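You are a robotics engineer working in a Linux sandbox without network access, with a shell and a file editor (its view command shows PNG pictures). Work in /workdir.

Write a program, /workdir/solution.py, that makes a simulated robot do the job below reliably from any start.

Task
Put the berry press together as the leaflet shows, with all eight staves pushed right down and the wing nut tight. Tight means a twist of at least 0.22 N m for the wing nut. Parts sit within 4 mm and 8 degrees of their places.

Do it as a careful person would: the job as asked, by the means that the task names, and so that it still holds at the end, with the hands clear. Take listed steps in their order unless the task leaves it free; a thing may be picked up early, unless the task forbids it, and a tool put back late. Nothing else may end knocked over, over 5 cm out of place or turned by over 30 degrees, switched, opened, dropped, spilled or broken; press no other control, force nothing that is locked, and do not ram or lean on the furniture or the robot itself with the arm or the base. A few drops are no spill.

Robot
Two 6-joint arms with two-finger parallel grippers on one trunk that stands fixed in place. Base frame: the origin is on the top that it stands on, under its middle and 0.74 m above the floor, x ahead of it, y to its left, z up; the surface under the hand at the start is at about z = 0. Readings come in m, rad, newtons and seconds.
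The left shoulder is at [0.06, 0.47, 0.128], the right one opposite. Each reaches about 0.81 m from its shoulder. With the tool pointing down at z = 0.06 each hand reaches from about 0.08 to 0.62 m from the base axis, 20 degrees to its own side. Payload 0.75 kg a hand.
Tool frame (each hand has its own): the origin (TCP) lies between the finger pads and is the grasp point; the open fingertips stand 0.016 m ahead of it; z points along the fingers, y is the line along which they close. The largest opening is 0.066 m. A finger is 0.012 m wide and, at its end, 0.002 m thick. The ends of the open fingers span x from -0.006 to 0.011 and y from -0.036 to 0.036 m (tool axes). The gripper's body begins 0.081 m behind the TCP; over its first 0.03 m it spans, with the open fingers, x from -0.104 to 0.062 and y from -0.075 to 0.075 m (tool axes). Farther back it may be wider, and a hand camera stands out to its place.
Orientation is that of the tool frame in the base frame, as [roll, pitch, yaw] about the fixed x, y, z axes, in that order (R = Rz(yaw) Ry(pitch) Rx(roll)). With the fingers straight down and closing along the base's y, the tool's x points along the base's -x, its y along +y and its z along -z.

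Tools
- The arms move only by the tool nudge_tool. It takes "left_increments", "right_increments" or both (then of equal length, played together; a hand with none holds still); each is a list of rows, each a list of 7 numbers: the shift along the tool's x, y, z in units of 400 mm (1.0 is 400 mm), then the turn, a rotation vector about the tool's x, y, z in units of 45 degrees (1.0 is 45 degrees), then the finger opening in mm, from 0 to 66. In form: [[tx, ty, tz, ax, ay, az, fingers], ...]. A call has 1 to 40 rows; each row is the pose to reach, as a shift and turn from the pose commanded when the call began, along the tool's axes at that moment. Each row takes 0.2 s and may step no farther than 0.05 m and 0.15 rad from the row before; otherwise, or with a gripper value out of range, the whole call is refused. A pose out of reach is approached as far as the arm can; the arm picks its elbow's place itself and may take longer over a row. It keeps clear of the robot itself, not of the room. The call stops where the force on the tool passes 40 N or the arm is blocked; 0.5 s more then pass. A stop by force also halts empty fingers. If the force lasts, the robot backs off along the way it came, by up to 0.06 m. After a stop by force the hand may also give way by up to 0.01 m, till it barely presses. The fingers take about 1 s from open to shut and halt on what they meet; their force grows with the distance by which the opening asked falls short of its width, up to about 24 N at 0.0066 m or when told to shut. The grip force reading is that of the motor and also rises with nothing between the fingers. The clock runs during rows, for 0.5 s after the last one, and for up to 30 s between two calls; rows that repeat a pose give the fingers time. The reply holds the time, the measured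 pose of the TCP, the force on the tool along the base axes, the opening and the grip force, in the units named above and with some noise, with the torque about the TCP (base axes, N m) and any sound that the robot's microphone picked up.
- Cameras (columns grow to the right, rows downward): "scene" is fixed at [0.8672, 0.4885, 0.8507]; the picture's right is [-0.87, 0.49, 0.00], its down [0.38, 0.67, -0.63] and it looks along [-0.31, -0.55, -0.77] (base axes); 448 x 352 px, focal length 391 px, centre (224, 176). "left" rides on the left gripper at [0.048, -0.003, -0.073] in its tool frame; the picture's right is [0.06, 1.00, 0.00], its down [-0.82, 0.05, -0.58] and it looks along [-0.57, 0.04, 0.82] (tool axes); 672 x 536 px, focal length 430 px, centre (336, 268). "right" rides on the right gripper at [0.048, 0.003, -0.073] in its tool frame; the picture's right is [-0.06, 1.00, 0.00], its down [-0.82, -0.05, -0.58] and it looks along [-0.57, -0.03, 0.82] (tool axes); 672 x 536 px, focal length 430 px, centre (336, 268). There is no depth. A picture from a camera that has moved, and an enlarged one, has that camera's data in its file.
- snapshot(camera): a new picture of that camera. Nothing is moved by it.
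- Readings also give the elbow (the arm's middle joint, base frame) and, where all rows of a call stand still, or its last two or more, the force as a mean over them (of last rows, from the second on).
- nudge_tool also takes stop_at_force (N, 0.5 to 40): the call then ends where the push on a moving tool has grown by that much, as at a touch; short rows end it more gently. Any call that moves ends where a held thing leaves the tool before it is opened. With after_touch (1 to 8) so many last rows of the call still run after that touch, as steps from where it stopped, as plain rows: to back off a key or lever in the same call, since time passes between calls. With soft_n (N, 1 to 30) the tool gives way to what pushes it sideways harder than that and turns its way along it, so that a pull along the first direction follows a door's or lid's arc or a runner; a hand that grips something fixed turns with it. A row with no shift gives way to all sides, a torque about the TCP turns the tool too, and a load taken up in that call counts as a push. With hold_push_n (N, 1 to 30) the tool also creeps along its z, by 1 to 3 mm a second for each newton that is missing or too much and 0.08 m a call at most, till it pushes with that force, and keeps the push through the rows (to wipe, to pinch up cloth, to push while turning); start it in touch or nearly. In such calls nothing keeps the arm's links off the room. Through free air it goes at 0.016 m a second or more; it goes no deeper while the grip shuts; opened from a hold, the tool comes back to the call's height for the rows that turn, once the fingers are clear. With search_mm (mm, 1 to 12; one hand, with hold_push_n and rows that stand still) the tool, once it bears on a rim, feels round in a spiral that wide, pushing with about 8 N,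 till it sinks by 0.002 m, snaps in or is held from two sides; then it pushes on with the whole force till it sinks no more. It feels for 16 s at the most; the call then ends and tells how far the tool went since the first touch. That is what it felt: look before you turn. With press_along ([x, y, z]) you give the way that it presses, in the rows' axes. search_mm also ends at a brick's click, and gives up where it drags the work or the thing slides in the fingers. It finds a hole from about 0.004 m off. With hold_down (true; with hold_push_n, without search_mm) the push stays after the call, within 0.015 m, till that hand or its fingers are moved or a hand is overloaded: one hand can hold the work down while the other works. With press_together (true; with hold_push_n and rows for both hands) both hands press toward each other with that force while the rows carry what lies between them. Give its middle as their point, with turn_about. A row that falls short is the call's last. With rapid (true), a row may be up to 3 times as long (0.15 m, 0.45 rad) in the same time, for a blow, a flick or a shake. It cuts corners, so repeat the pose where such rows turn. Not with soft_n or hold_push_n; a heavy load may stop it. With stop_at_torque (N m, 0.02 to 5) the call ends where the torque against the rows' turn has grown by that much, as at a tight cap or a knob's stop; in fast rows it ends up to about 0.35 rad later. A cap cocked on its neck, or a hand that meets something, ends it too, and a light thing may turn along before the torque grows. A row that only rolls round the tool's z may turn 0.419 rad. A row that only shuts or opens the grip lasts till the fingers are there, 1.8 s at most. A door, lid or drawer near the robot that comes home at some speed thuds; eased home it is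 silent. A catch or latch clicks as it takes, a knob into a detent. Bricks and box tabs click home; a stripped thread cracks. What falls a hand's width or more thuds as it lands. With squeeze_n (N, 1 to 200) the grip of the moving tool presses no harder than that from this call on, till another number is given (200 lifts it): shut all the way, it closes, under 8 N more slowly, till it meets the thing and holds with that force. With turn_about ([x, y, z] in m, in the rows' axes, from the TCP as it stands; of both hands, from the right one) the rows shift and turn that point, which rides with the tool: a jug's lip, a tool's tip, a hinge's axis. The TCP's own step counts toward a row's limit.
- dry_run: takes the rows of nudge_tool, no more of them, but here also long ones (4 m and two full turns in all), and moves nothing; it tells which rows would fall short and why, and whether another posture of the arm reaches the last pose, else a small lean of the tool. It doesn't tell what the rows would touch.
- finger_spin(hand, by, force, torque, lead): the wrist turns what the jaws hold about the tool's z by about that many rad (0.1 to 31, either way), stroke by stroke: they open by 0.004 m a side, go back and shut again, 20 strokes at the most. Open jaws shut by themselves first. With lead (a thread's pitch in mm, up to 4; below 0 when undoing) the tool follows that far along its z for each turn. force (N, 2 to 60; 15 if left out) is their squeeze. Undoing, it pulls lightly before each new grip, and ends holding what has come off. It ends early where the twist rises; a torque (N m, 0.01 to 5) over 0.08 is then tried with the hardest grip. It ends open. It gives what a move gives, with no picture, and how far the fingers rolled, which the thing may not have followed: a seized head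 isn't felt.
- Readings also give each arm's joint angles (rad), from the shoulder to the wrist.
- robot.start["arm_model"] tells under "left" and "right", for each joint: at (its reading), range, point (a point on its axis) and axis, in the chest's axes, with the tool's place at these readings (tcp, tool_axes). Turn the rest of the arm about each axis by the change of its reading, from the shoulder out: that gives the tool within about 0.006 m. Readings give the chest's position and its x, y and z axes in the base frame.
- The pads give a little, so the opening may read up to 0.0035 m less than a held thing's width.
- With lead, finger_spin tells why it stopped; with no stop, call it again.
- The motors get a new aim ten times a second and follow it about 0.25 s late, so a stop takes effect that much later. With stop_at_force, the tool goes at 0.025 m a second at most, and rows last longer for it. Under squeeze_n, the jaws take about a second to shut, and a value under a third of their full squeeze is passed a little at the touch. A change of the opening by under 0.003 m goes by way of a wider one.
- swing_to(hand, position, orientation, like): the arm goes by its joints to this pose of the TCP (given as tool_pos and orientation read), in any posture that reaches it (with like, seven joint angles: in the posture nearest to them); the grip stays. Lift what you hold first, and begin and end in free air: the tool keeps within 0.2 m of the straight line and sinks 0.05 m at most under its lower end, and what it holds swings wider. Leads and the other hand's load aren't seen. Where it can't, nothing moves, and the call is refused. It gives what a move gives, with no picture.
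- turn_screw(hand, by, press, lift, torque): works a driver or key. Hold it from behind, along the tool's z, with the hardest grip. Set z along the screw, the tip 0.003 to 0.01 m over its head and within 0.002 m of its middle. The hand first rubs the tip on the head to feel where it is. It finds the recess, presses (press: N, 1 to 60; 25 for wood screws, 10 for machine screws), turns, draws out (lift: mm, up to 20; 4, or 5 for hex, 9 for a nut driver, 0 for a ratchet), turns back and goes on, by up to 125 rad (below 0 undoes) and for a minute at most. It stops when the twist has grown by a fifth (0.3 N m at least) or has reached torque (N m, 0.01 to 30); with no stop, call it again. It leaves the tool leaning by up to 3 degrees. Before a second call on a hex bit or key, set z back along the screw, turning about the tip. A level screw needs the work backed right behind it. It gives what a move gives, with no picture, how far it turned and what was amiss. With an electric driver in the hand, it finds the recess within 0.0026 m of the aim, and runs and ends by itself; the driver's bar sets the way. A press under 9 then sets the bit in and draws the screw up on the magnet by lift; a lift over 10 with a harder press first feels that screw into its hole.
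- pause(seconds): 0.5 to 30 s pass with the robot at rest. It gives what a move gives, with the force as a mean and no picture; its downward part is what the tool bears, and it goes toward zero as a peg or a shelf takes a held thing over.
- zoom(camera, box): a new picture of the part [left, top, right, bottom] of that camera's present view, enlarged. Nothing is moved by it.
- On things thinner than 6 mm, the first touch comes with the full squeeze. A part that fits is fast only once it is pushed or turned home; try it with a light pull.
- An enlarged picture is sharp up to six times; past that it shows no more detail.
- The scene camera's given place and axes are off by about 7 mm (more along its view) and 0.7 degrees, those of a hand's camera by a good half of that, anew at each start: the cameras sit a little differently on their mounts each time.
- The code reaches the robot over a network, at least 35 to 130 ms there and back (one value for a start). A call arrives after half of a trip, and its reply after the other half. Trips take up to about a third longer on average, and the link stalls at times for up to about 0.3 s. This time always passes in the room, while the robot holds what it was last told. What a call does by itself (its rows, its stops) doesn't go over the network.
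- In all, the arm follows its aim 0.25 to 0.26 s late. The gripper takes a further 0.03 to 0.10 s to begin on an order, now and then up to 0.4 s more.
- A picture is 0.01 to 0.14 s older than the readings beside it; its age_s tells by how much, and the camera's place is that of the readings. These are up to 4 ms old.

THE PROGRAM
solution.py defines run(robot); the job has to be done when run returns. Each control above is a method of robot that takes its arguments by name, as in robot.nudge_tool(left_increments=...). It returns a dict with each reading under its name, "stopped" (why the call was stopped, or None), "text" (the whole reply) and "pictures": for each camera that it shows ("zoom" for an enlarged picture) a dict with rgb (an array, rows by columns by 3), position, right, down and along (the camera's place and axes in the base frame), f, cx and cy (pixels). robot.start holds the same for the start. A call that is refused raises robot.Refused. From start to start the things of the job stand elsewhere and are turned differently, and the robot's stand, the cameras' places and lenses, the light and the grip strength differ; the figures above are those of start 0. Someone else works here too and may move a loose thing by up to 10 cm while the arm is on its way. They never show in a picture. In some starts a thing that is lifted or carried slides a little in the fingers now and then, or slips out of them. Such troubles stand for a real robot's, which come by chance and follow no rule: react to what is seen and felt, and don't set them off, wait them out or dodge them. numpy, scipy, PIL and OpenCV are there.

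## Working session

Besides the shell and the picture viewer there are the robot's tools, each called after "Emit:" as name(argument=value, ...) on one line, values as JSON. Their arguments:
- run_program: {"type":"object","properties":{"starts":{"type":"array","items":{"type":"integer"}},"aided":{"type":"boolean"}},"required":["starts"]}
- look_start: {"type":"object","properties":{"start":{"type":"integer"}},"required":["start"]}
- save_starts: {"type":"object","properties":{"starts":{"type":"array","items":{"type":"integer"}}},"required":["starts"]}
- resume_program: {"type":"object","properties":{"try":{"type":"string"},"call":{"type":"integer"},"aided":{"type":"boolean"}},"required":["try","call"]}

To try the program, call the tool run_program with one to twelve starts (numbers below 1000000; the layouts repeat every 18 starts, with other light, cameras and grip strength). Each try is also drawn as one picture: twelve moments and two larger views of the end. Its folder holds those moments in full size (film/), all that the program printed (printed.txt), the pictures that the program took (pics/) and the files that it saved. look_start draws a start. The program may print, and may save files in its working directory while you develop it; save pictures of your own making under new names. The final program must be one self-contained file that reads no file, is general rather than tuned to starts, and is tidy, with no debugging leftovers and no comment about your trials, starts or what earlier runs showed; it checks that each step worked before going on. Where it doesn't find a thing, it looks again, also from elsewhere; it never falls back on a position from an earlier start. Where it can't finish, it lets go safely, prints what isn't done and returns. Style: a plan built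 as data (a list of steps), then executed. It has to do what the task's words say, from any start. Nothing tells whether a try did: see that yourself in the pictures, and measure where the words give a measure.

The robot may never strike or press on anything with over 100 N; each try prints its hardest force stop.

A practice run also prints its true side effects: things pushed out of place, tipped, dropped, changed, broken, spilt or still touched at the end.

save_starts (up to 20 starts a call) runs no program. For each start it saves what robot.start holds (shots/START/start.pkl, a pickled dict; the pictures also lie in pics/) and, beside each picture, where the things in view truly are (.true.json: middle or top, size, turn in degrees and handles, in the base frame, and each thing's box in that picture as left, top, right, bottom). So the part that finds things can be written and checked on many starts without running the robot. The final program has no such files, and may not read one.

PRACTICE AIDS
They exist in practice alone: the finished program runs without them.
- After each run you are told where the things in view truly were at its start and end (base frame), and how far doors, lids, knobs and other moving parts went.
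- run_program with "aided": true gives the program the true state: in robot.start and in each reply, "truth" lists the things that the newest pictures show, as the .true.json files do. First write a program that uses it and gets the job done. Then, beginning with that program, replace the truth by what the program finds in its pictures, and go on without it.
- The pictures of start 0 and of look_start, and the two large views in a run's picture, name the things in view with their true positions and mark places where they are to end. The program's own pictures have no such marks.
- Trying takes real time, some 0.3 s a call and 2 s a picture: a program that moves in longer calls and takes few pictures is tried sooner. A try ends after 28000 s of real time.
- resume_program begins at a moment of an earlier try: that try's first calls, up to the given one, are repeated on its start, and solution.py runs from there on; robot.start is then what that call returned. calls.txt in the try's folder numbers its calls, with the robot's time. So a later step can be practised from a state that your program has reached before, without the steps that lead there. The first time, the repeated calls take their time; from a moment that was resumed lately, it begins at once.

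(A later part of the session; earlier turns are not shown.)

```bash
cd /workdir; cat src/i_grasps.py src/j_handling.py
```

```text
# ---------------------------------------------------------------- ways to take hold of things

STAND_OFF = 55 * MM
STEEPEST = 57 * DEG
TIP_HEIGHT = 1.8 * MM


@dataclass
class Pinch:
    centre: np.ndarray        # where the pads meet the thing, in its frame
    across: np.ndarray        # the line along which they close
    width: float
    depth: float              # how far the fingertips go past the centre
    give: float               # how much higher they may stay, to keep off the table
    skews: tuple = (0,)       # turns against its faces that the squeeze will put right
    cost: float = 0.0
    pad: float = PAD_MIDDLE

    def directions(self):
        """The ways in which the fingers may point."""
        first = EY if abs(self.across[2]) > 0.5 else EZ
        return np.outer(np.cos(PITCHES), first) + np.outer(np.sin(PITCHES), cross(self.across, first))


def pinch(centre, across, width, depth, give, **more):
    return Pinch(np.array(centre, float) * MM, np.asarray(across, float), width * MM, depth * MM, give * MM, **more)


RADII = np.c_[circle(1), np.zeros(24)]
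PITCHES = (np.array([0, 7.5, 15, 22.5, 30, 34, 38, 45, 52, 56, 60, 67.5, 75, 82.5]) + np.c_[0:360:90].astype(float)).ravel() * DEG
SKEWS = tuple(np.array([0, 14, -14, 28, -28]) * DEG)
PINCHES = {
    CAGE: [pinch(50.5 * u + 25 * EZ, u, 18.3, 3.5, 0) for u in RADII[::3] if abs(u[0]) < 0.9],
    STAVE: [pinch(z * EZ, across, width, 4, 4, skews=SKEWS[:3]) for z in (-20, 20) for across, width in ((EY, 28), (EX, 11))],
    TUBE: [pinch(z * EZ, u, 26, 5, 2) for z in (-21, 21) for u in RADII[:12]],
    PLATE: [pinch(10 * EZ, u, 32, 7, 2) for u in RADII[:12]],
    BLOCK: [pinch(x * EX, EY, 30, 5, 6, skews=SKEWS, cost=abs(x) / 30) for x in (0, -16, 16, -27, 27)]
    + [pinch((x, y, 0), EZ, 16, 4, 0, skews=SKEWS, cost=0.3) for x in (-16, 16) for y in (-7, 7)],
    COLLAR: [pinch((0, 0, 0), u, 34, 5, 5) for u in RADII[:12]] + [pinch(12 * u, EZ, 10, 4, 0, cost=1) for u in RADII[::2]],
    NUT: [pinch((0, 0, 1), u, 26, 7, 3, cost=abs(u[0]), pad=2 * MM) for u in RADII[4:9]],
}
STAVE_ENDS = {end: pinch(end * 33 * EZ, EX, 11, 7, 0) for end in (-1, 1)}
NUT_WINGS = [pinch((x, 0, 9), EY, 6.5, 5, 0) for x in (-21, 21)]
NUT_BODY = pinch((0, 0, 3.5), EY, 26, 4.5, 0, pad=2 * MM)
SPINDLE = pinch(104 * EZ, EY, 11.8, 10, 0)
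TOPPLES = {BLOCK: 45 * DEG, COLLAR: 45 * DEG, STAVE: 45 * DEG, PLATE: 25 * DEG, TUBE: 8 * DEG, NUT: 10 * DEG}


@dataclass
class Grasp:
    pinch: Pinch
    tool: np.ndarray          # the tool's pose in the thing's frame as the fingers shut
    held: np.ndarray          # the same once they have squared it
    opening: float
    cost: float = 0.0


def tool_at(spot, z, y):
    """The tool's pose in a thing's frame for a pinch, pointing along z and closing along y."""
    x = cross(y, z)
    return pose(spot.centre + z * (spot.depth - FINGER_TIP) - x * spot.pad, np.c_[x, y, z])


def slant(kind, held):
    """How far a tool that holds a thing like this leans when the thing is the right way up."""
    return float(np.arccos(np.clip(abs(held[2, 2]) if kind.flips else -held[2, 2], -1, 1)))


def release_pose(kind, held):
    """How to turn a thing held like this before letting go: level, or so that it falls level; None if there is no way."""
    for way in kind.rests:
        rest = min((way @ like for like in kind.likes(24 if way[2, 2] < 0.5 else 1)), key=lambda R: R[2] @ held[:, 2])
        z = (rest @ held)[:3, 2]
        tip = np.clip(angle_between(z, -EZ) - 45 * DEG, 0, TOPPLES.get(kind, 0))
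        if angle_between(z, -EZ) - tip < 53 * DEG:
            return turn(unit(cross(z, -EZ)), tip) @ rest
    return None


def reachable_grasps(arm, thing):
    """Grasps from above that the arm can reach, the most natural first."""
    T, found = thing.pose, []
    up = T[2, :3]
    for spot in PINCHES[thing.kind]:
        if abs(spot.across @ up) > 0.6 or spot.centre @ up < -6 * MM:
            continue
        normal = unit(up - (up @ spot.across) * spot.across)
        for z, skewed, sign in itertools.product(spot.directions(), spot.skews, (1, -1)):
            if -z @ up < np.cos(STEEPEST):
                continue
            held = tool_at(spot, z, sign * spot.across)
            tool = pose(spot.centre, rot(normal * skewed)) @ pose(-spot.centre) @ held
            q = arm.joints_for(T @ tool, 0.03)
            if q is not None:
                lean = angle_between(z, -up) + (slant(thing.kind, held) if thing.kind is not STAVE else 0)
                cost = (spot.cost + lean + 2.5 * abs(skewed) + 1.5 * abs(spot.across @ up) + 0.03 * norm(q - arm.q)
                        + 3 * max(0, ELBOW_BEND + 0.5 - q[2]) + 0.3 * abs(q[3]) + 2 * max(0, abs(q[5]) - 2.7))
                opening = spot.width / np.cos(skewed) + 14 * MM * abs(np.tan(skewed)) + 18 * MM
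                found.append(Grasp(spot, tool, held, opening, cost))
    return sorted(found, key=lambda grasp: grasp.cost)


def free_grasp(arm, thing, grasp, obstacles, room):
    """The grasp, raised off the table as far as it must be, or None if the hand has no room for it."""
    T = thing.pose @ grasp.tool
    lift = max(0, TIP_HEIGHT - obstacles.height(hand_bodies(T, grasp.opening) + hand_bodies(T, grasp.pinch.width)))
    T = moved(T, lift * EZ)
    if lift > grasp.pinch.give or obstacles.height(hand_bodies(T, grasp.opening)) < TIP_HEIGHT - 0.5 * MM:
        return None
    own = apply(thing.pose, thing.shape.skin)
    for back in (0, 0.4 * STAND_OFF, STAND_OFF):
        q = arm.joints_for(T @ shift(z=-back))
        if q is None or obstacles.gap(arm.bodies(q, grasp.opening)) < room + 0.1 * back:
            return None
        if min(shape.distance(at, own) for shape, at in arm.bodies(q, grasp.opening)[:3]) < 2 * MM:
            return None
    rise = thing.pose[2, :3] * lift
    return Grasp(grasp.pinch, moved(grasp.tool, rise), moved(grasp.held, rise), grasp.opening, grasp.cost)


def free_grasps(arm, thing, obstacles, suits, most=120):
    """Suitable grasps with ample room round the hand, then those with little; of many, a sample is tried."""
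    grasps = list(filter(suits, reachable_grasps(arm, thing)))
    grasps = grasps[:most // 2] + grasps[most // 2::max(1, 2 * len(grasps) // most - 1)]
    for room, narrower, higher in np.array([[7, 0, 0], [2.5, 7, 0], [1.5, 10, 2]]) * MM:
        for grasp in filter(suits, grasps):
            spot = replace(grasp.pinch, give=grasp.pinch.give + higher)
            free = free_grasp(arm, thing, replace(grasp, pinch=spot, opening=grasp.opening - narrower), obstacles, room)
            if free:
                yield free


def ways_to_take(kind, held, width):
    """Pinches [(pinch, tool's pose in the thing's frame)] for taking a thing out of a hand that holds it like this."""
    if kind is STAVE:
        end = -int(np.sign(apply(held, FINGER_TIP * EZ)[2]))
        ways = [(STAVE_ENDS[end], -end * EZ)]
    else:
        ways = [(spot, z) for spot in (NUT_WINGS if kind is NUT else PINCHES[kind]) for z in spot.directions()
                if 65 * DEG < angle_between(z, held[:3, 2]) < 112 * DEG]

    def sweep(T, shut):
        return hand_bodies(T, shut) + hand_bodies(T, shut + 18 * MM) + hand_bodies(T @ shift(z=-20 * MM), shut + 18 * MM)

    giver, found = Obstacles(sweep(held, width), None), []
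    for (spot, z), sign in itertools.product(ways, (1, -1)):
        taken = tool_at(spot, z, sign * spot.across)
        if kind is STAVE or release_pose(kind, taken) is not None:
            gap = giver.gap(sweep(taken, spot.width))
            if gap > 4 * MM:
                found.append((0.2 * spot.cost + 0.2 * slant(kind, taken) - 100 * min(gap, 14 * MM), spot, taken))
    return [way[1:] for way in sorted(found, key=lambda way: way[0])]


def best_goal(arm, held, opening, goals, rises, fits):
    """Of the poses [(cost, pose)] for a held thing, the easiest that fits and is in reach at each rise above it."""
    options = []
    for cost, goal in goals:
        joints = []
        for rise in rises:
            joints.append(arm.joints_for(moved(goal @ held, rise * EZ), 0.06))
            if joints[-1] is None or abs(joints[-1][5] - joints[0][5]) > 1:
                break
        else:
            q = joints[0]
            options.append((cost + 0.05 * norm(q - arm.q) + 0.5 * abs(q[3]) + 2 * max(0, abs(q[5]) - 2.6)
                            + 2 * max(0, ELBOW_BEND + 0.6 - min(j[2] for j in joints)), goal, q))
    options.sort(key=lambda option: option[0])
    return next(((cost, goal) for cost, goal, q in options[:120] if fits(goal, arm.bodies(q, opening))), None)


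# ---------------------------------------------------------------- moving things about

HOVER = 25 * MM
LIFTS = sorted(itertools.product((0, 0.05, 0.1, 0.17, 0.27), repeat=2), key=sum)


class Handling(World):
    """Carrying, picking, putting down and searching, with either arm."""

    def clearance(self, arm, q, obstacles, opening=None):
        bodies = arm.bodies(q, max(arm.width, arm.opening) if opening is None else opening)
        if arm.held:
            bodies.append((arm.held.shape, bodies[2][1] @ arm.held.local))
        return min(obstacles.gap(bodies), obstacles.height(bodies))

    def route(self, arm, goal):
        """Goals that lead the arm to other joint angles, over whatever is in between; None if there is no way."""
        obstacles = self.obstacles(arm, arm.held)
        ends = [(self.clearance(arm, q, obstacles), arm.pose_at(q)) for q in (arm.q, goal)]

        def is_free(q, growth, ample):
            away = [step_between(T, arm.pose_at(q)) for _, T in ends]
            need = min(gap - 2.5 * MM + growth * (norm(s[:3]) + 0.1 * norm(s[3:])) for (gap, _), s in zip(ends, away))
            return self.clearance(arm, q, obstacles) >= min(need, ample)

        for room, (first, last) in itertools.product(((0.08, 22 * MM), (0.01, 10 * MM)), LIFTS):
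            corners = [arm.q, arm.raised(arm.q, first), arm.raised(goal, last), goal]
            legs = [(a, b) for a, b in itertools.pairwise(corners) if norm(a - b) > 1e-6]
            if all(is_free(q, *room) for a, b in legs for q in arm.sweep(a, b, 0.02)):
                return [q for a, b in legs for q in arm.sweep(a, b, 0.03 if arm.held else 0.042)]
        return None

    def other(self, arm):
        return self.arms[arm is self.arms[0]]

    def travel(self, arm, T, direction=-EZ, insist=True):
        """Takes the tool to T by a free way, arriving along a direction; the other hand, if empty, may have to give way."""
        if not arm.in_step:
            arm.regain_step()
        arrival = arm.run_up(T, direction)
        way = self.route(arm, arrival[0])
        if way is None and insist and not self.other(arm).held:
            self.rest(self.other(arm), insist=False)
            way = self.route(arm, arrival[0])
        if way is None:
            raise Trouble(f"the {arm.name} arm finds no free way")
        arm.follow(way + arrival[1:])

    def rest(self, arm, insist=True):
        """Folds the arm away at its own side of the table."""
        T = pose(arm.shoulder + [0.25, 0.03 * arm.side, 0.15], DOWN)
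        if norm(arm.position - T[:3, 3]) > 0.04:
            self.travel(arm, T, insist=insist)

    def make_way(self, arm):
        self.rest(self.other(arm))

    def withdraw(self, arm, *offsets):
        """Moves the tool off in a straight line, by the first of the offsets that is within reach."""
        for offset in offsets:
            if arm.joints_for(moved(arm.pose_at(arm.goal), offset)) is not None:
                goals = arm.onward(offset, 12 * MM)
                arm.follow(goals + goals[-1:], free=False)
                return
        arm.follow(arm.sweep(arm.goal, arm.raised(arm.goal, 0.05), 0.015), free=False)

    # ---- looking for things

    def survey_poses(self, arm, place):
        """Poses from which the hand's camera looks down at a place, the steepest first."""
        heading = heading_of(place - arm.shoulder)
        for distance, pitch in itertools.product((0.3, 0.38), np.arange(-15, 36, 10) * DEG):
            axes = turn(EZ, heading) @ turn(EY, -pitch) @ pose(axes=DOWN)
            sight = arm.mount[:3, 3] + distance * np.array([-np.sin(17 * DEG), 0, np.cos(17 * DEG)])
            T = pose(place - axes[:3, :3] @ sight, axes)
            q = arm.joints_for(T, 0.1)
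            if q is not None and self.clearance(arm, q, self.obstacles(arm, arm.held)) > 25 * MM:
                yield T

    def inspect(self, arm, place, without=(), landmarks=3):
        """Brings the hand's camera over a place and takes a picture; None if it cannot get there."""
        T = next(self.survey_poses(arm, place), None)
        if T is None:
            return None
        self.travel(arm, T)
        return self.look(arm, without, landmarks)

    def nearest_arm(self, place):
        return min(self.arms, key=lambda arm: norm(arm.shoulder - place) + 9 * bool(arm.held))

    def search(self, things):
        """Looks for things that are not found, farther and farther afield and from more sides."""
        def missing():
            return [thing for thing in things if not thing.found]

        for thing in missing():
            if thing.seen:
                self.discover(self.zoom(thing.position, 0.3), self.scene, self.cells(thing.position, 0.11), [thing])
        if missing():
            for arm in self.arms:
                self.rest(arm)
            self.discover(self.mosaic(self.cells()), self.scene, self.cells(), missing())
        grid = apply(self.board.pose, [[x, y, 0] for y in (0.27, -0.33, -0.02) for x in (-0.1, 0.08)])
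        kin = [t.position for t in self.things if t.found and t.parent is None and any(t.kind is m.kind for m in missing())]
        likely = [t.position for t in missing() if t.seen] + ([np.mean(kin, 0)] if kin else [])
        offsets = np.array([[0, 0, 0], [0.04, 0.08, 0], [-0.04, -0.08, 0]])
        near = [(0, place + offset) for offset in offsets for place in likely]
        afield = [(leniency, place + offset) for leniency, offset in zip((0, 0, 0.1), offsets) for place in grid]
        for leniency, place in near + afield + [(0.1, place) for place in likely]:
            if not missing():
                return
            arm = self.nearest_arm(place)
            self.make_way(arm)
            view = self.inspect(arm, place * [1, 1, 0])
            if view:
                self.discover(view, arm.camera, self.cells(place, 0.2), missing(), leniency)
        if missing():
            raise Trouble(f"the {missing()[0].kind.name} is not to be found")

    def sight(self, arm, thing, shifted=2 * MM):
        """Learns with the hand's camera just where a loose thing is; False if it is not where it was."""
        view = self.look(arm, [thing])
        thing.loosen(spread_of(np.array([shifted, shifted, 0.5 * MM]), np.array([1, 1, 3]) * DEG))
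        if self.see(view, arm.camera, thing, 0.5):
            self.ground(thing)
            return True
        thing.found = False
        self.discover(view, arm.camera, self.cells(thing.position, 0.11), [thing])
        return False

    def take_stock(self):
        """Looks whether the loose things still lie where they did, and finds anew those that plainly do not."""
        things = [t for t in self.things if t.found and t.parent is None and t.kind is not PAN]
        view = self.mosaic([t.position for t in things]) if things else None
        for thing in things:
            match = self.match(view, self.scene, thing, [thing.body], self.bodies([thing]), spread_of(1.5 * MM, 2 * DEG))
            if match.count > 50 and match.score < 0.3:
                thing.found = False
                self.discover(self.zoom(thing.position, 0.3), self.scene, self.cells(thing.position, 0.11), [thing])

    # ---- holding things

    def shut_on(self, arm, thing, spot):
        """Shuts the fingers on a thing, which comes to lie square and midway between them."""
        T, opening = thing.pose, arm.opening
        arm.set_opening(0)
        if not -4.5 * MM < arm.width - spot.width < 2.5 * MM:
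            width = arm.width
            arm.set_opening(opening)
            self.withdraw(arm, -STAND_OFF * arm.pose[:3, 2])
            thing.loosen(spread_of(np.array([4, 4, 1]) * MM, np.array([2, 2, 8]) * DEG))
            raise Trouble(f"the fingers missed the {thing.kind.name}, shutting to {width / MM:.0f} mm")
        tool, centre, across = arm.pose, apply(T, spot.centre), T[:3, :3] @ spot.across
        y = tool[:3, 1]
        squared = pose(centre - y * (y @ (centre - tool[:3, 3])), aligning(across * np.sign(across @ y), y)) @ pose(-centre)
        thing.put(squared @ T, spread_of(np.array([1.5, 0.6, 1.5]) * MM, np.array([1.5, 3, 1.5]) * DEG, tool), arm)
        arm.held, arm.hold = thing, spot

    def see_held(self, view, arm, swing=2 * DEG):
        """Learns how the held thing lies in the fingers, where it may have slid or swung; False if it is not made out."""
        thing = arm.held
        about = carry(apply(thing.pose, arm.hold.centre), thing.position)

        def slip(size, angle):
            return size ** 2 * about @ spread_of(np.array([1, 0.2, 1]) * MM, np.array([0.2, 1, 0.2]) * angle, arm.pose) @ about.T

        thing.loosen(slip(0.2, swing))
        return self.see(view, arm.camera, thing, 0.3 if thing.kind is NUT else 0.42, (slip(1.5, swing), slip(6, 2 * DEG)))

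    def let_go(self, arm, wider, parent=None):
        thing, arm.held = arm.held, None
        thing.attach(parent)
        arm.set_opening(arm.hold.width + wider)

    def close_in(self, arm, T):
        """Moves the open fingers in along their length, to T."""
        near, back, trim = T @ shift(z=-0.45 * STAND_OFF), T @ shift(z=-6 * MM), arm.trim.copy()
        arm.follow(arm.line(arm.pose_at(arm.goal), near, 12 * MM) + arm.line(near, T, 6 * MM) + [arm.must_reach(T)])
        if (T[:3, 3] - arm.position) @ T[:3, 2] > 7.5 * MM:
            arm.trim = trim
            self.withdraw(arm, -STAND_OFF * T[:3, 2])
            raise Trouble(f"the {arm.name} fingers met something on their way in")
        if norm(arm.position - T[:3, 3]) > 2 * MM:
            arm.follow(arm.line(T, back) + arm.line(back, T, 2.5 * MM))

    def pick(self, arm, thing, grasp):
        arm.opening = grasp.opening
        planned = thing.pose @ grasp.tool
        self.travel(arm, planned @ shift(z=-STAND_OFF), planned[:3, 2])
        if not self.sight(arm, thing):
            raise Trouble(f"the {thing.kind.name} is not where it was")
        grasp = free_grasp(arm, thing, replace(grasp, pinch=replace(grasp.pinch, give=4 * MM)), self.obstacles(arm, thing), -1 * MM)
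        if grasp is None or norm(step_between(thing.pose @ grasp.tool @ shift(z=-STAND_OFF), arm.pose)[:3]) > 25 * MM:
            raise Trouble(f"the {thing.kind.name} lies otherwise than it seemed")
        self.close_in(arm, thing.pose @ grasp.tool)
        self.shut_on(arm, thing, grasp.pinch)
        self.withdraw(arm, 45 * MM * EZ, 30 * MM * (EZ - arm.pose[:3, 2]))

    def put_down(self, arm, goal):
        """Sets the held thing on the table with the pose goal, which may be tilted so that it falls flat."""
        thing = arm.held
        self.travel(arm, moved(goal @ inv(thing.local), HOVER * EZ))
        self.see_held(self.look(arm), arm)
        T = goal @ inv(thing.local)
        obstacles, opening = self.obstacles(arm, thing), arm.hold.width + 14 * MM
        T = moved(T, -EZ * min(obstacles.height([(thing.shape, moved(goal, 0.03 * EZ))]) - 0.029,
                               obstacles.height(hand_bodies(moved(T, 0.03 * EZ), opening)) - 0.03))
        arm.follow(arm.line(arm.pose_at(arm.goal), T, 6 * MM) + [arm.must_reach(T)], free=False)
        self.let_go(arm, 14 * MM)
        thing.left_at.append(thing.position)
        self.withdraw(arm, -STAND_OFF * T[:3, 2], STAND_OFF * EZ)
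        flat = self.fallen_flat(thing.kind, thing.pose)
        doubt = 2 * MM + norm(rotvec(inv(flat) @ thing.pose)) * thing.shape.radius / 3
        thing.put(flat, spread_of(np.array([doubt, doubt, 0.5 * MM]), np.array([1, 1, 5]) * DEG))
        self.sight(arm, thing)

    def fallen_flat(self, kind, T):
        up = max((sign * T[:3, :3] @ kind.rests[0][2, :3] for sign in (1, -1)), key=lambda v: v[2])
        flat = aligning(up if up[2] > 0.5 else unit(EZ - up[2] * up), EZ) @ T[:3, :3]
        return pose([*T[:2, 3], self.level(T[:3, 3]) + kind.height(flat)], flat)
```

```bash
cd /workdir; sed -n 1,400p src/k_assembly.py
```

```text
# ---------------------------------------------------------------- putting the press together

WORKING_REACH = 0.475
ROLL_END = 2.8
PRESSING = 14 * MM            # how far the command leads into a thing for the fingertips to bear on it
TIGHT = 0.33                  # N m as read, which includes the wrist's friction
MOST_SLANT = {CAGE: 4 * DEG, TUBE: 4 * DEG, NUT: 4 * DEG, PLATE: 31 * DEG, BLOCK: 31 * DEG, COLLAR: 31 * DEG}


@dataclass(eq=False)
class Seat:
    """Where a part belongs: a pose in the frame of the pan or the cage."""
    kind: Kind
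    base: Kind
    local: np.ndarray
    entry: float              # how high above its seat it meets the mouth that it has to go into or over
    thing: Thing = None
    hold: tuple = None        # the tool's pose in the part's frame as it was let go, and the pinch
    twist: float = 0.0        # the most that the part has borne there


def on_spindle(kind, bottom, yaw=0.0):
    return Seat(kind, PAN, shift(z=bottom + kind.height(UPRIGHT)) @ turn(EZ, yaw), SPINDLE_TOP - bottom)


def in_slot(number):
    return Seat(STAVE, CAGE, turn(EZ, number * np.pi / 4) @ shift(SLOT_RADIUS, 0, 10 * MM), 60 * MM)


def to_segment(points, a, b):
    """How far points lie from the way from a to b, seen from above."""
    points, way = (points - a)[..., :2], (b - a)[:2]
    return np.linalg.norm(points - np.clip(points @ way / (way @ way + 1e-9), 0, 1)[..., None] * way, axis=-1)


class Assembly(Handling):
    def __init__(self, robot):
        super().__init__(robot)
        self.pan, self.cage = self.all(PAN)[0], self.all(CAGE)[0]
        self.helper, self.builder = self.arms
        self.site = self.meeting = None

    def loose(self, kind=None):
        return [t for t in self.things if not t.fitted and t is not self.pan and kind in (None, t.kind)]

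    def survey(self):
        """Finds the parts, and learns how each hand truly stands."""
        self.find_board()
        for arm in self.arms:
            self.rest(arm)
        self.discover(self.mosaic(self.cells()), self.scene, self.cells(), self.things)
        staves = [t.position for t in self.all(STAVE) if t.found]
        if not staves or not self.pan.found:
            self.search([self.pan, self.all(STAVE)[0]])
            staves = [t.position for t in self.all(STAVE) if t.found]
        self.helper, self.builder = sorted(self.arms, key=lambda arm: norm(arm.shoulder - np.mean(staves, 0)))
        for arm, place in ((self.helper, np.mean(staves, 0)), (self.builder, self.pan.position + 0.1 * self.builder.side * EY)):
            view = self.inspect(arm, place * [1, 1, 0], landmarks=5)
            if view:
                self.discover(view, arm.camera, self.cells(place, 0.2), self.things)
            self.rest(arm)
        self.search(self.things)

    # ---- room to work

    def standing(self, thing):
        """What a hand has to mind as it gets a thing, the arms aside."""
        return self.obstacles(thing, *self.arms)

    def hinders(self, kind, points, site):
        """Whether a thing with these points would be in the way of the pan, or of a hand beside the press."""
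        start, spout = self.pan.position, self.pan.pose[:3, :3] @ [0, -0.09, 0]
        for offset, radius, height in ((0 * spout, PAN_RADIUS + 10 * MM, 0), (spout, 35 * MM, 32 * MM)):
            way = to_segment(points, start + offset, site + offset)
            nearing = way < to_segment(points, start + offset, start + offset) - 2 * MM
            if ((way < radius) & nearing & (points[:, 2] > height)).any():
                return True
        return kind is not CAGE and norm((points.mean(0) - site)[:2]) < 0.15

    def is_gettable(self, thing, obstacles, arms=None):
        return any(next(free_grasps(arm, thing, obstacles, lambda g: release_pose(thing.kind, g.held) is not None, 24), None)
                   for arm in arms or self.arms)

    def choose_site(self):
        """A place on the board where the builder reaches all round the press, and what must be moved beforehand."""
        options, leaflet = [], Obstacles([(LEAFLET, self.leaflet)], self.board.pose)
        for x, y in itertools.product(np.arange(-0.09, 0.091, 0.015), np.arange(-0.33, 0.331, 0.015)):
            site = apply(self.board.pose, [x, y, BOARD_TOP])
            if 0.36 < norm((site - self.builder.shoulder)[:2]) < WORKING_REACH:
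                blockers = [t for t in self.loose() if self.hinders(t.kind, apply(t.pose, t.shape.corners), site)]
                cramped = sum(not self.works_at(self.builder, site + [*p, 0.07], leaflet) for p in circle(0.06, 6))
                cost = 0.5 * norm(site - self.pan.position) + 0.12 * len(blockers) + 1.5 * max(0, 0.22 - abs(site[1]))
                options.append((cost + 0.5 * cramped, site, blockers))
        late = [t for t in self.loose() if t.kind not in (STAVE, CAGE) and self.is_gettable(t, leaflet)]
        choices, is_movable = [], functools.cache(lambda thing: self.is_gettable(thing, self.standing(thing)))
        for _, self.site, blockers in sorted(options, key=lambda option: option[0])[:80:3]:
            if all(self.free_spots(thing, self.builder) for thing in blockers):
                later = Obstacles([(PRESS, shift(*self.site)), (LEAFLET, self.leaflet)], self.board.pose)
                blockers += [t for t in late if t not in blockers and not self.is_gettable(t, later)]
                movable = list(filter(is_movable, blockers))
                choices.append((len(blockers) - len(movable), self.site, movable))
                if len(movable) == len(blockers):
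                    break
        if not choices:
            raise Trouble("there is no room to work in")
        _, self.site, movable = min(choices, key=lambda choice: choice[0])
        return sorted(movable, key=lambda thing: -thing.shape.radius)

    def works_at(self, arm, spot, obstacles):
        """Whether an arm has the reach and the room to point straight down at a spot."""
        T = pose(spot + 0.03 * EZ, turn(EZ, heading_of(spot - arm.shoulder)) @ pose(axes=DOWN))
        joints = [arm.joints_for(moved(T, rise * EZ), 0.1) for rise in (0, STAND_OFF)]
        return all(q is not None for q in joints) and obstacles.gap(arm.bodies(joints[0])[3:]) > 12 * MM

    def free_spots(self, thing, taker):
        """Level places [(cost, point)] with room round them; the best are where the taker reaches from straight above."""
        radius = {CAGE: 66 * MM, TUBE: 13 * MM}.get(thing.kind, thing.shape.radius)
        grid = np.array([[x, y, 0] for x in np.arange(-0.42, 0.14, 0.015) for y in np.arange(-0.54, 0.55, 0.015)])
        spots = apply(self.board.pose, grid[np.abs(grid[:, 1]) + radius < 0.575])
        reaches = np.linalg.norm((spots - taker.shoulder)[:, :2], axis=1)
        outside, obstacles = beyond_board(self.board.pose, spots), self.standing(thing)
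        others = obstacles.points
        gaps = KDTree(others[:, :2]).query(spots[:, :2])[0] - radius
        tall = KDTree(others[others[:, 2] > 0.08, :2]).query(spots[:, :2])[0]
        usable = (reaches > 0.17 + radius) & (gaps > 18 * MM) & ((outside > radius + 0.01) | (outside < -0.5 * radius - 0.012))
        to_site = np.linalg.norm(spots - self.site, axis=1)
        costs = (0.5 * np.linalg.norm(spots - thing.position, axis=1) + 0.3 * to_site + 4 * np.maximum(0, 0.055 - gaps)
                 + 3 * np.maximum(0, 0.13 - tall) + 3 * np.maximum(0, 0.33 - reaches) + 2 * np.maximum(0, reaches - 0.54)
                 + sum(0.5 * (np.linalg.norm((spots - p)[:, :2], axis=1) < 0.04) for p in thing.left_at))
        ring = np.c_[circle(radius + 6 * MM, 12), np.full(12, 0.05)]
        free = [k for k in np.argsort(costs) if usable[k] and not self.hinders(thing.kind, spots[k] + ring, self.site)]
        for rank, k in enumerate(free):
            if rank > 150 or not self.works_at(taker, spots[k], obstacles):
                costs[k] += 0.2 + 1.5 * to_site[k]
        return [(costs[k], spots[k] + EZ * self.level(spots[k])) for k in sorted(free, key=lambda k: costs[k])]

    def table_plan(self, arm, thing, held, width, spots, suits=lambda goal: True):
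        """The best (cost, pose) in which an arm that holds a thing like this can let go of it at one of the spots."""
        way, obstacles, near = release_pose(thing.kind, held), self.standing(thing), []
        if way is None:
            return None
        reach = 0.6 + HAND * norm((way @ held)[:2, 2])
        for cost, p in spots:
            if len(near) < 14 and norm((p - arm.shoulder)[:2]) < reach - 0.025 and all(norm(p - n) > 25 * MM for _, n in near):
                near.append((cost, p))

        def fits(goal, bodies):
            return (obstacles.gap(bodies) > 9 * MM and obstacles.gap([(thing.shape, goal)]) > 12 * MM
                    and obstacles.height(bodies) > 0 and arm.joints_for(goal @ held @ shift(z=-STAND_OFF), 0.05) is not None
                    and not self.hinders(thing.kind, apply(goal, thing.shape.corners), self.site) and suits(goal))

        goals = [(3 * cost, shift(*p + EZ * (thing.kind.height(way) + 3 * MM)) @ turn(EZ, yaw) @ way)
                 for cost, p in near for yaw in np.arange(24) * 15 * DEG]
        return best_goal(arm, held, width + 14 * MM, goals, (0, 0.042), fits)

    def set_aside(self, arm, taker):
        """Puts what an arm holds on the table so that the taker can get at it, if need be by way of the taker's hand."""
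        thing, checks = arm.held, itertools.count()

        def suits(goal):
            there = SimpleNamespace(kind=thing.kind, shape=thing.shape, pose=self.fallen_flat(thing.kind, goal))
            return next(checks) < 12 and self.is_gettable(there, self.standing(thing), [taker])

        task = arm, thing, inv(thing.local), arm.hold.width, self.free_spots(thing, taker)
        plan = self.table_plan(*task, suits)
        if plan is None and arm is self.helper and taker is self.builder and not taker.held and self.hand_over():
            self.rest(arm)
            return self.set_aside(taker, taker)
        plan = plan or self.table_plan(*task)
        if plan is None:
            raise Trouble(f"there is no place to put the {thing.kind.name} down")
        self.put_down(arm, plan[1])

    def empty_hands(self, arms):
        for arm in arms:
            if arm.held:
                self.set_aside(arm, self.builder)

    def relay(self, thing, taker):
        """Moves a thing towards where the taker gets it from straight above, the right way up and out of the way."""
        spots, options = self.free_spots(thing, taker), []
        for arm in self.arms:
            tried = set()

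            def style(grasp):
                return round(slant(thing.kind, grasp.held) / (15 * DEG)), grasp.held[2, 0] > 0

            for grasp in free_grasps(arm, thing, self.standing(thing),
                                     lambda g: style(g) not in tried and release_pose(thing.kind, g.held) is not None):
                tried.add(style(grasp))
                plan = self.table_plan(arm, thing, grasp.held, grasp.pinch.width, spots)
                if plan:
                    on_its_side = abs(plan[1][2, :3] @ thing.kind.rests[0][2, :3]) < 0.5
                    options.append((plan[0] + 0.5 * grasp.cost + 3 * on_its_side, arm, grasp))
        if not options:
            return self.rake(thing)
        _, arm, grasp = min(options, key=lambda option: option[0])
        self.make_way(arm)
        self.pick(arm, thing, grasp)
        self.set_aside(arm, taker)

    def touching_pose(self, arm, point, obstacles):
        """The steepest pose in which the shut fingertips can bear on a point, or None."""
        outward = heading_of(point - arm.shoulder)
        for pitch, swing in itertools.product(np.arange(10, 66, 2.5) * DEG, np.array([0, 20, -20]) * DEG):
            axes = turn(EZ, outward + swing) @ turn(EY, -pitch) @ pose(axes=DOWN)
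            T = shift(*point) @ axes @ shift(-PAD_MIDDLE - 5 * MM, 0, -FINGER_TIP)
            joints = [arm.joints_for(moved(T, rise * EZ), 0.02) for rise in (0, HOVER, -PRESSING)]
            if all(q is not None for q in joints) and self.clearance(arm, joints[0], obstacles, 0) > 2 * MM:
                return T
        return None

    def raking_plans(self, arm, thing):
        """Strokes [(cost, pose of the tool, offset)] that draw a thing nearer, with the shut fingertips on top of it."""
        obstacles, outward = self.standing(thing), heading_of(thing.position - arm.shoulder)
        skin = apply(thing.pose, thing.shape.skin)
        top = np.r_[thing.position[:2], skin[np.linalg.norm((skin - thing.position)[:, :2], axis=1) < 7 * MM, 2].max()]
        face = skin[skin[:, 2] > top[2] - 1 * MM]
        rim = face[np.linalg.norm(face - arm.shoulder, axis=1).argmin()]
        touches = [(share, self.touching_pose(arm, top + share * (rim - top), obstacles)) for share in (0, 0.35, 0.7)]
        for (share, T), swing, length in itertools.product(touches, np.array([0, 25, -25, 50, -50]) * DEG, (0.08, 0.04)):
            stroke = rot(EZ * (outward + swing)) @ (-length * EX)
            q = None if T is None else arm.joints_for(moved(T, stroke), 0.02)
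            if (q is not None and self.clearance(arm, q, obstacles, 0) > 2 * MM
                    and self.level(skin + stroke).max() <= self.level(skin).max()
                    and all(obstacles.gap([(thing.shape, moved(thing.pose, k * stroke))]) > 3 * MM for k in (0.5, 1))):
                yield T[2, 2] + share + 0.5 * abs(swing) - 10 * length, T, stroke

    def rake(self, thing):
        """Draws a thing that no hand can take hold of towards one of the arms."""
        options = [(*plan, arm) for arm in self.arms for plan in self.raking_plans(arm, thing)]
        if not options:
            raise Trouble(f"neither hand can get at the {thing.kind.name}")
        _, T, stroke, arm = min(options, key=lambda option: option[0])
        start = thing.position
        self.make_way(arm)
        arm.opening = 30 * MM
        vantages = [moved(T, HOVER * EZ) @ shift(z=-back) for back in (0.04, 0.02, 0)]
        self.travel(arm, next(vantage for vantage in vantages if arm.joints_for(vantage, 0.02) is not None))
        if not self.sight(arm, thing):
            raise Trouble(f"the {thing.kind.name} is not where it was")
        arm.set_opening(0)
        T = moved(T, thing.position - start)
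        ends = [moved(T, offset) for offset in (HOVER * EZ / 2, -PRESSING * EZ, stroke - PRESSING * EZ, stroke + HOVER * EZ)]
        self.travel(arm, ends[0])
        arm.follow([q for a, b in itertools.pairwise(ends) for q in arm.line(a, b, 4 * MM)], free=False)
        self.withdraw(arm, -0.04 * T[:3, 2], -0.02 * T[:3, 2], 5 * MM * EZ)
        thing.put(self.fallen_flat(thing.kind, moved(thing.pose, stroke)), spread_of(np.array([6, 6, 1]) * MM, 5 * DEG))
        arm.set_opening(30 * MM)
        self.sight(arm, thing)

    def towing_poses(self, arm, end, heading):
        """Poses that point one way and hold the spindle while the pan slides to an end; None if there are none."""
        obstacles, poses, last = self.standing(self.pan), [], 0
        for place in np.linspace(self.pan.position, end, 8):
            for pitch in sorted(np.arange(20, 80, 2) * DEG, key=lambda pitch: abs(pitch - last)):
                axes = turn(EZ, heading) @ turn(EY, -pitch) @ pose(axes=DOWN)
                T = shift(*place) @ tool_at(SPINDLE, axes[:3, 2], axes[:3, 1])
                q = arm.joints_for(T, 0.08)
                if q is not None and abs(q[3]) < 1.7 and obstacles.gap(arm.bodies(q, 45 * MM)) > 9 * MM:
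                    break
            else:
                return None
            poses.append(T)
            last = pitch
        return poses

    def tow(self, arm, poses):
        """Slides the pan along by its spindle."""
        pan, start = self.pan, self.pan.position
        self.make_way(arm)
        arm.opening = 45 * MM
        self.travel(arm, poses[0] @ shift(z=-STAND_OFF), poses[0][:3, 2])
        if not self.sight(arm, pan) or norm(pan.position - start) > 20 * MM:
            raise Trouble("the pan is not where it was")
        self.close_in(arm, moved(poses[0], pan.position - start))
        arm.set_opening(0)
        if arm.width < 6 * MM:
            raise Trouble("the fingers missed the spindle")
        grip = apply(inv(arm.pose), pan.position + SPINDLE.centre)
        goals = [q for a, b in itertools.pairwise([arm.pose_at(arm.goal), *poses[1:]]) for q in arm.line(a, b)]
        for _ in range(4):
            arm.follow(goals + goals[-1:], free=False)
            short = (poses[-1][:3, 3] - arm.position) * [1, 1, 0]
            if not 10 * MM < norm(short) < 60 * MM or arm.joints_for(moved(arm.pose_at(arm.goal), short)) is None:
                break
            goals = arm.onward(0.8 * short)
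        arm.relax()
        stands = pose([*apply(arm.pose, grip)[:2], BOARD_TOP], pan.pose)
        arm.set_opening(45 * MM)
        self.withdraw(arm, -0.07 * arm.pose[:3, 2])
        pan.put(stands, spread_of(np.array([4, 4, 0.3]) * MM, np.array([0.3, 0.3, 15]) * DEG))
        pan.found = False
        self.search([pan])

    def bring_pan(self):
        """Clears the way and slides the pan to the site; where the builder cannot get at it, the helper brings it nearer."""
        self.empty_hands(self.arms)
        self.search(self.things)
        for thing in self.choose_site():
            self.search([thing])
            self.relay(thing, self.builder)
        if self.pan_is_near():
            return
        start, swings = self.pan.position, np.array([-8, 0, *range(10, 81, 10)]) * DEG
        for arm, share in [(self.builder, 1)] + [(self.helper, share) for share in (0.6, 0.45, 0.3, 0.15)]:
            for heading in heading_of(start - arm.shoulder) - arm.side * swings:
                poses = self.towing_poses(arm, start + share * (self.site - start), heading)
                if poses:
                    return self.tow(arm, poses)
        raise Trouble("the pan is out of reach")

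    def pan_is_near(self):
        return self.pan.found and norm((self.pan.position - self.site)[:2]) < 20 * MM

    # ---- getting a part into the builder's hand

    def base_of(self, seat):
        return self.all(seat.base)[0]

    def seat_plan(self, seat, thing, held, width):
        """The best of the seat's equal poses for a thing held like this, and how far above it the hand must let go."""
        base, obstacles = self.base_of(seat).pose, self.standing(thing)
        top = SPINDLE_TOP - PAN_FLOOR + 5 * MM if seat.kind is CAGE else seat.entry
        for drop in np.array({TUBE: (0, 4, 8, 12), CAGE: (0, 4, 8, 12), NUT: (6,)}.get(seat.kind, (0,))) * MM:
            goals = [(0, moved(base @ seat.local @ like, drop * EZ)) for like in seat.kind.likes()]
            goals = [(cost, goal) for cost, goal in goals if (goal @ held)[2, 2] < (-0.985 if seat.kind is NUT else -0.7)]
            plan = best_goal(self.builder, held, width + 7 * MM, goals, (0, top + 25 * MM - drop),
                             lambda _, bodies: obstacles.gap(bodies) > 1.2 * MM)
            if plan:
                return inv(base) @ moved(plan[1], -drop * EZ), drop
        return None

    def direct_grasp(self, seat, thing):
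        upright = free_grasps(self.builder, thing, self.standing(thing), lambda g: slant(thing.kind, g.held) < MOST_SLANT[thing.kind])
        return next((g for g in itertools.islice(upright, 30) if self.seat_plan(seat, thing, g.held, g.pinch.width)), None)

    def fetch(self, seat):
        """Gets a part for the seat into the builder's hand, by way of the table if it must."""
        self.empty_hands([self.helper])
        self.search(self.loose(seat.kind))
        thing = min(self.loose(seat.kind), key=lambda t: norm(t.position - self.builder.shoulder))
        for _ in range(5):
            self.search([thing])
            grasp = self.direct_grasp(seat, thing)
            if grasp:
                self.make_way(self.builder)
                return self.pick(self.builder, thing, grasp)
            self.relay(thing, self.builder)
        raise Trouble(f"the {thing.kind.name} cannot be taken the right way")

    def make_out(self, view, arm, swing=2 * DEG):
        """Learns how the held thing lies in the fingers; if that is not to be seen, the thing goes back on the table."""
        thing = arm.held
        if not self.see_held(view, arm, swing) and not self.see_held(arm.snapshot(), arm):
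            self.set_aside(arm, self.helper if thing.kind is STAVE else self.builder)
            raise Trouble(f"the {thing.kind.name} was not to be made out in the fingers")

    def meeting_poses(self, held, taken):
        """Poses for a thing between the hands, with the builder's tool slanting down to it from its own side."""
        across = -self.builder.side
        side = unit(cross(held[:3, 2], taken[:3, 2]))
        for heading, tilt in itertools.product(np.array([45, 65, 85]) * DEG, np.array([40, 50]) * DEG):
            along = np.array([np.cos(heading) * np.sin(tilt), across * np.sin(heading) * np.sin(tilt), -np.cos(tilt)])
            level = unit(cross(along, EZ))
            axes = np.c_[along, level, cross(along, level)] @ np.array([taken[:3, 2], side, cross(taken[:3, 2], side)])
            for roll in (0, 0.35, -0.35, np.pi, np.pi + 0.35, np.pi - 0.35):
                turned = rot(along * roll) @ axes
                if turned[2] @ held[:3, 2] < -0.4:
                    for x, y, z in itertools.product(np.arange(0.38, 0.59, 0.04), np.arange(-0.12, 0.13, 0.04), (0.12, 0.16, 0.2)):
                        yield pose([x, across * y, z], turned)

    def meeting_plan(self, thing, held, width):
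        """Where the helper can hold a thing out, and the builder's pose and pinch on it; the last place used is liked best."""
        room, ways = self.standing(thing), ways_to_take(thing.kind, held, width)
        for batch in (ways[:2], ways[2:10:2], ways[10:60:8]):
            options = []
            for spot, taken in batch:
                for T in self.meeting_poses(held, taken):
                    joints = [self.helper.joints_for(T @ held, 0.15)]
                    joints += [self.builder.joints_for(T @ taken @ shift(z=-back), 0.15) for back in (0, STAND_OFF) if joints[0] is not None]
                    if all(q is not None for q in joints):
                        strain = sum(0.4 * abs(q[3]) + 3 * max(0, 0.55 - q[4]) + 0.1 * abs(q[5]) + 3 * max(0, 0.8 - q[2]) for q in joints)
                        familiar = 0 if self.meeting is None else 5 * norm(T[:3, 3] - self.meeting)
                        options.append((strain + 5 * T[2, 3] + familiar, T, taken, spot, joints))
            for _, T, taken, spot, joints in sorted(options, key=lambda option: option[0])[:400]:
                postures = [arm.bodies(q, 40 * MM) for arm, q in zip((self.helper, self.builder, self.builder), joints)]
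                if all(min(room.gap(bodies), room.height(bodies)) > 22 * MM for bodies in postures):
                    return T, taken, spot
        return None

    def hand_over(self):
        """The helper holds out what it has, and the builder takes it; False if the two hands cannot meet on it."""
        giver, taker, thing = self.helper, self.builder, self.helper.held
        plan = self.meeting_plan(thing, inv(thing.local), giver.hold.width)
        if plan is None:
            return False
        T, taken, spot = plan
```

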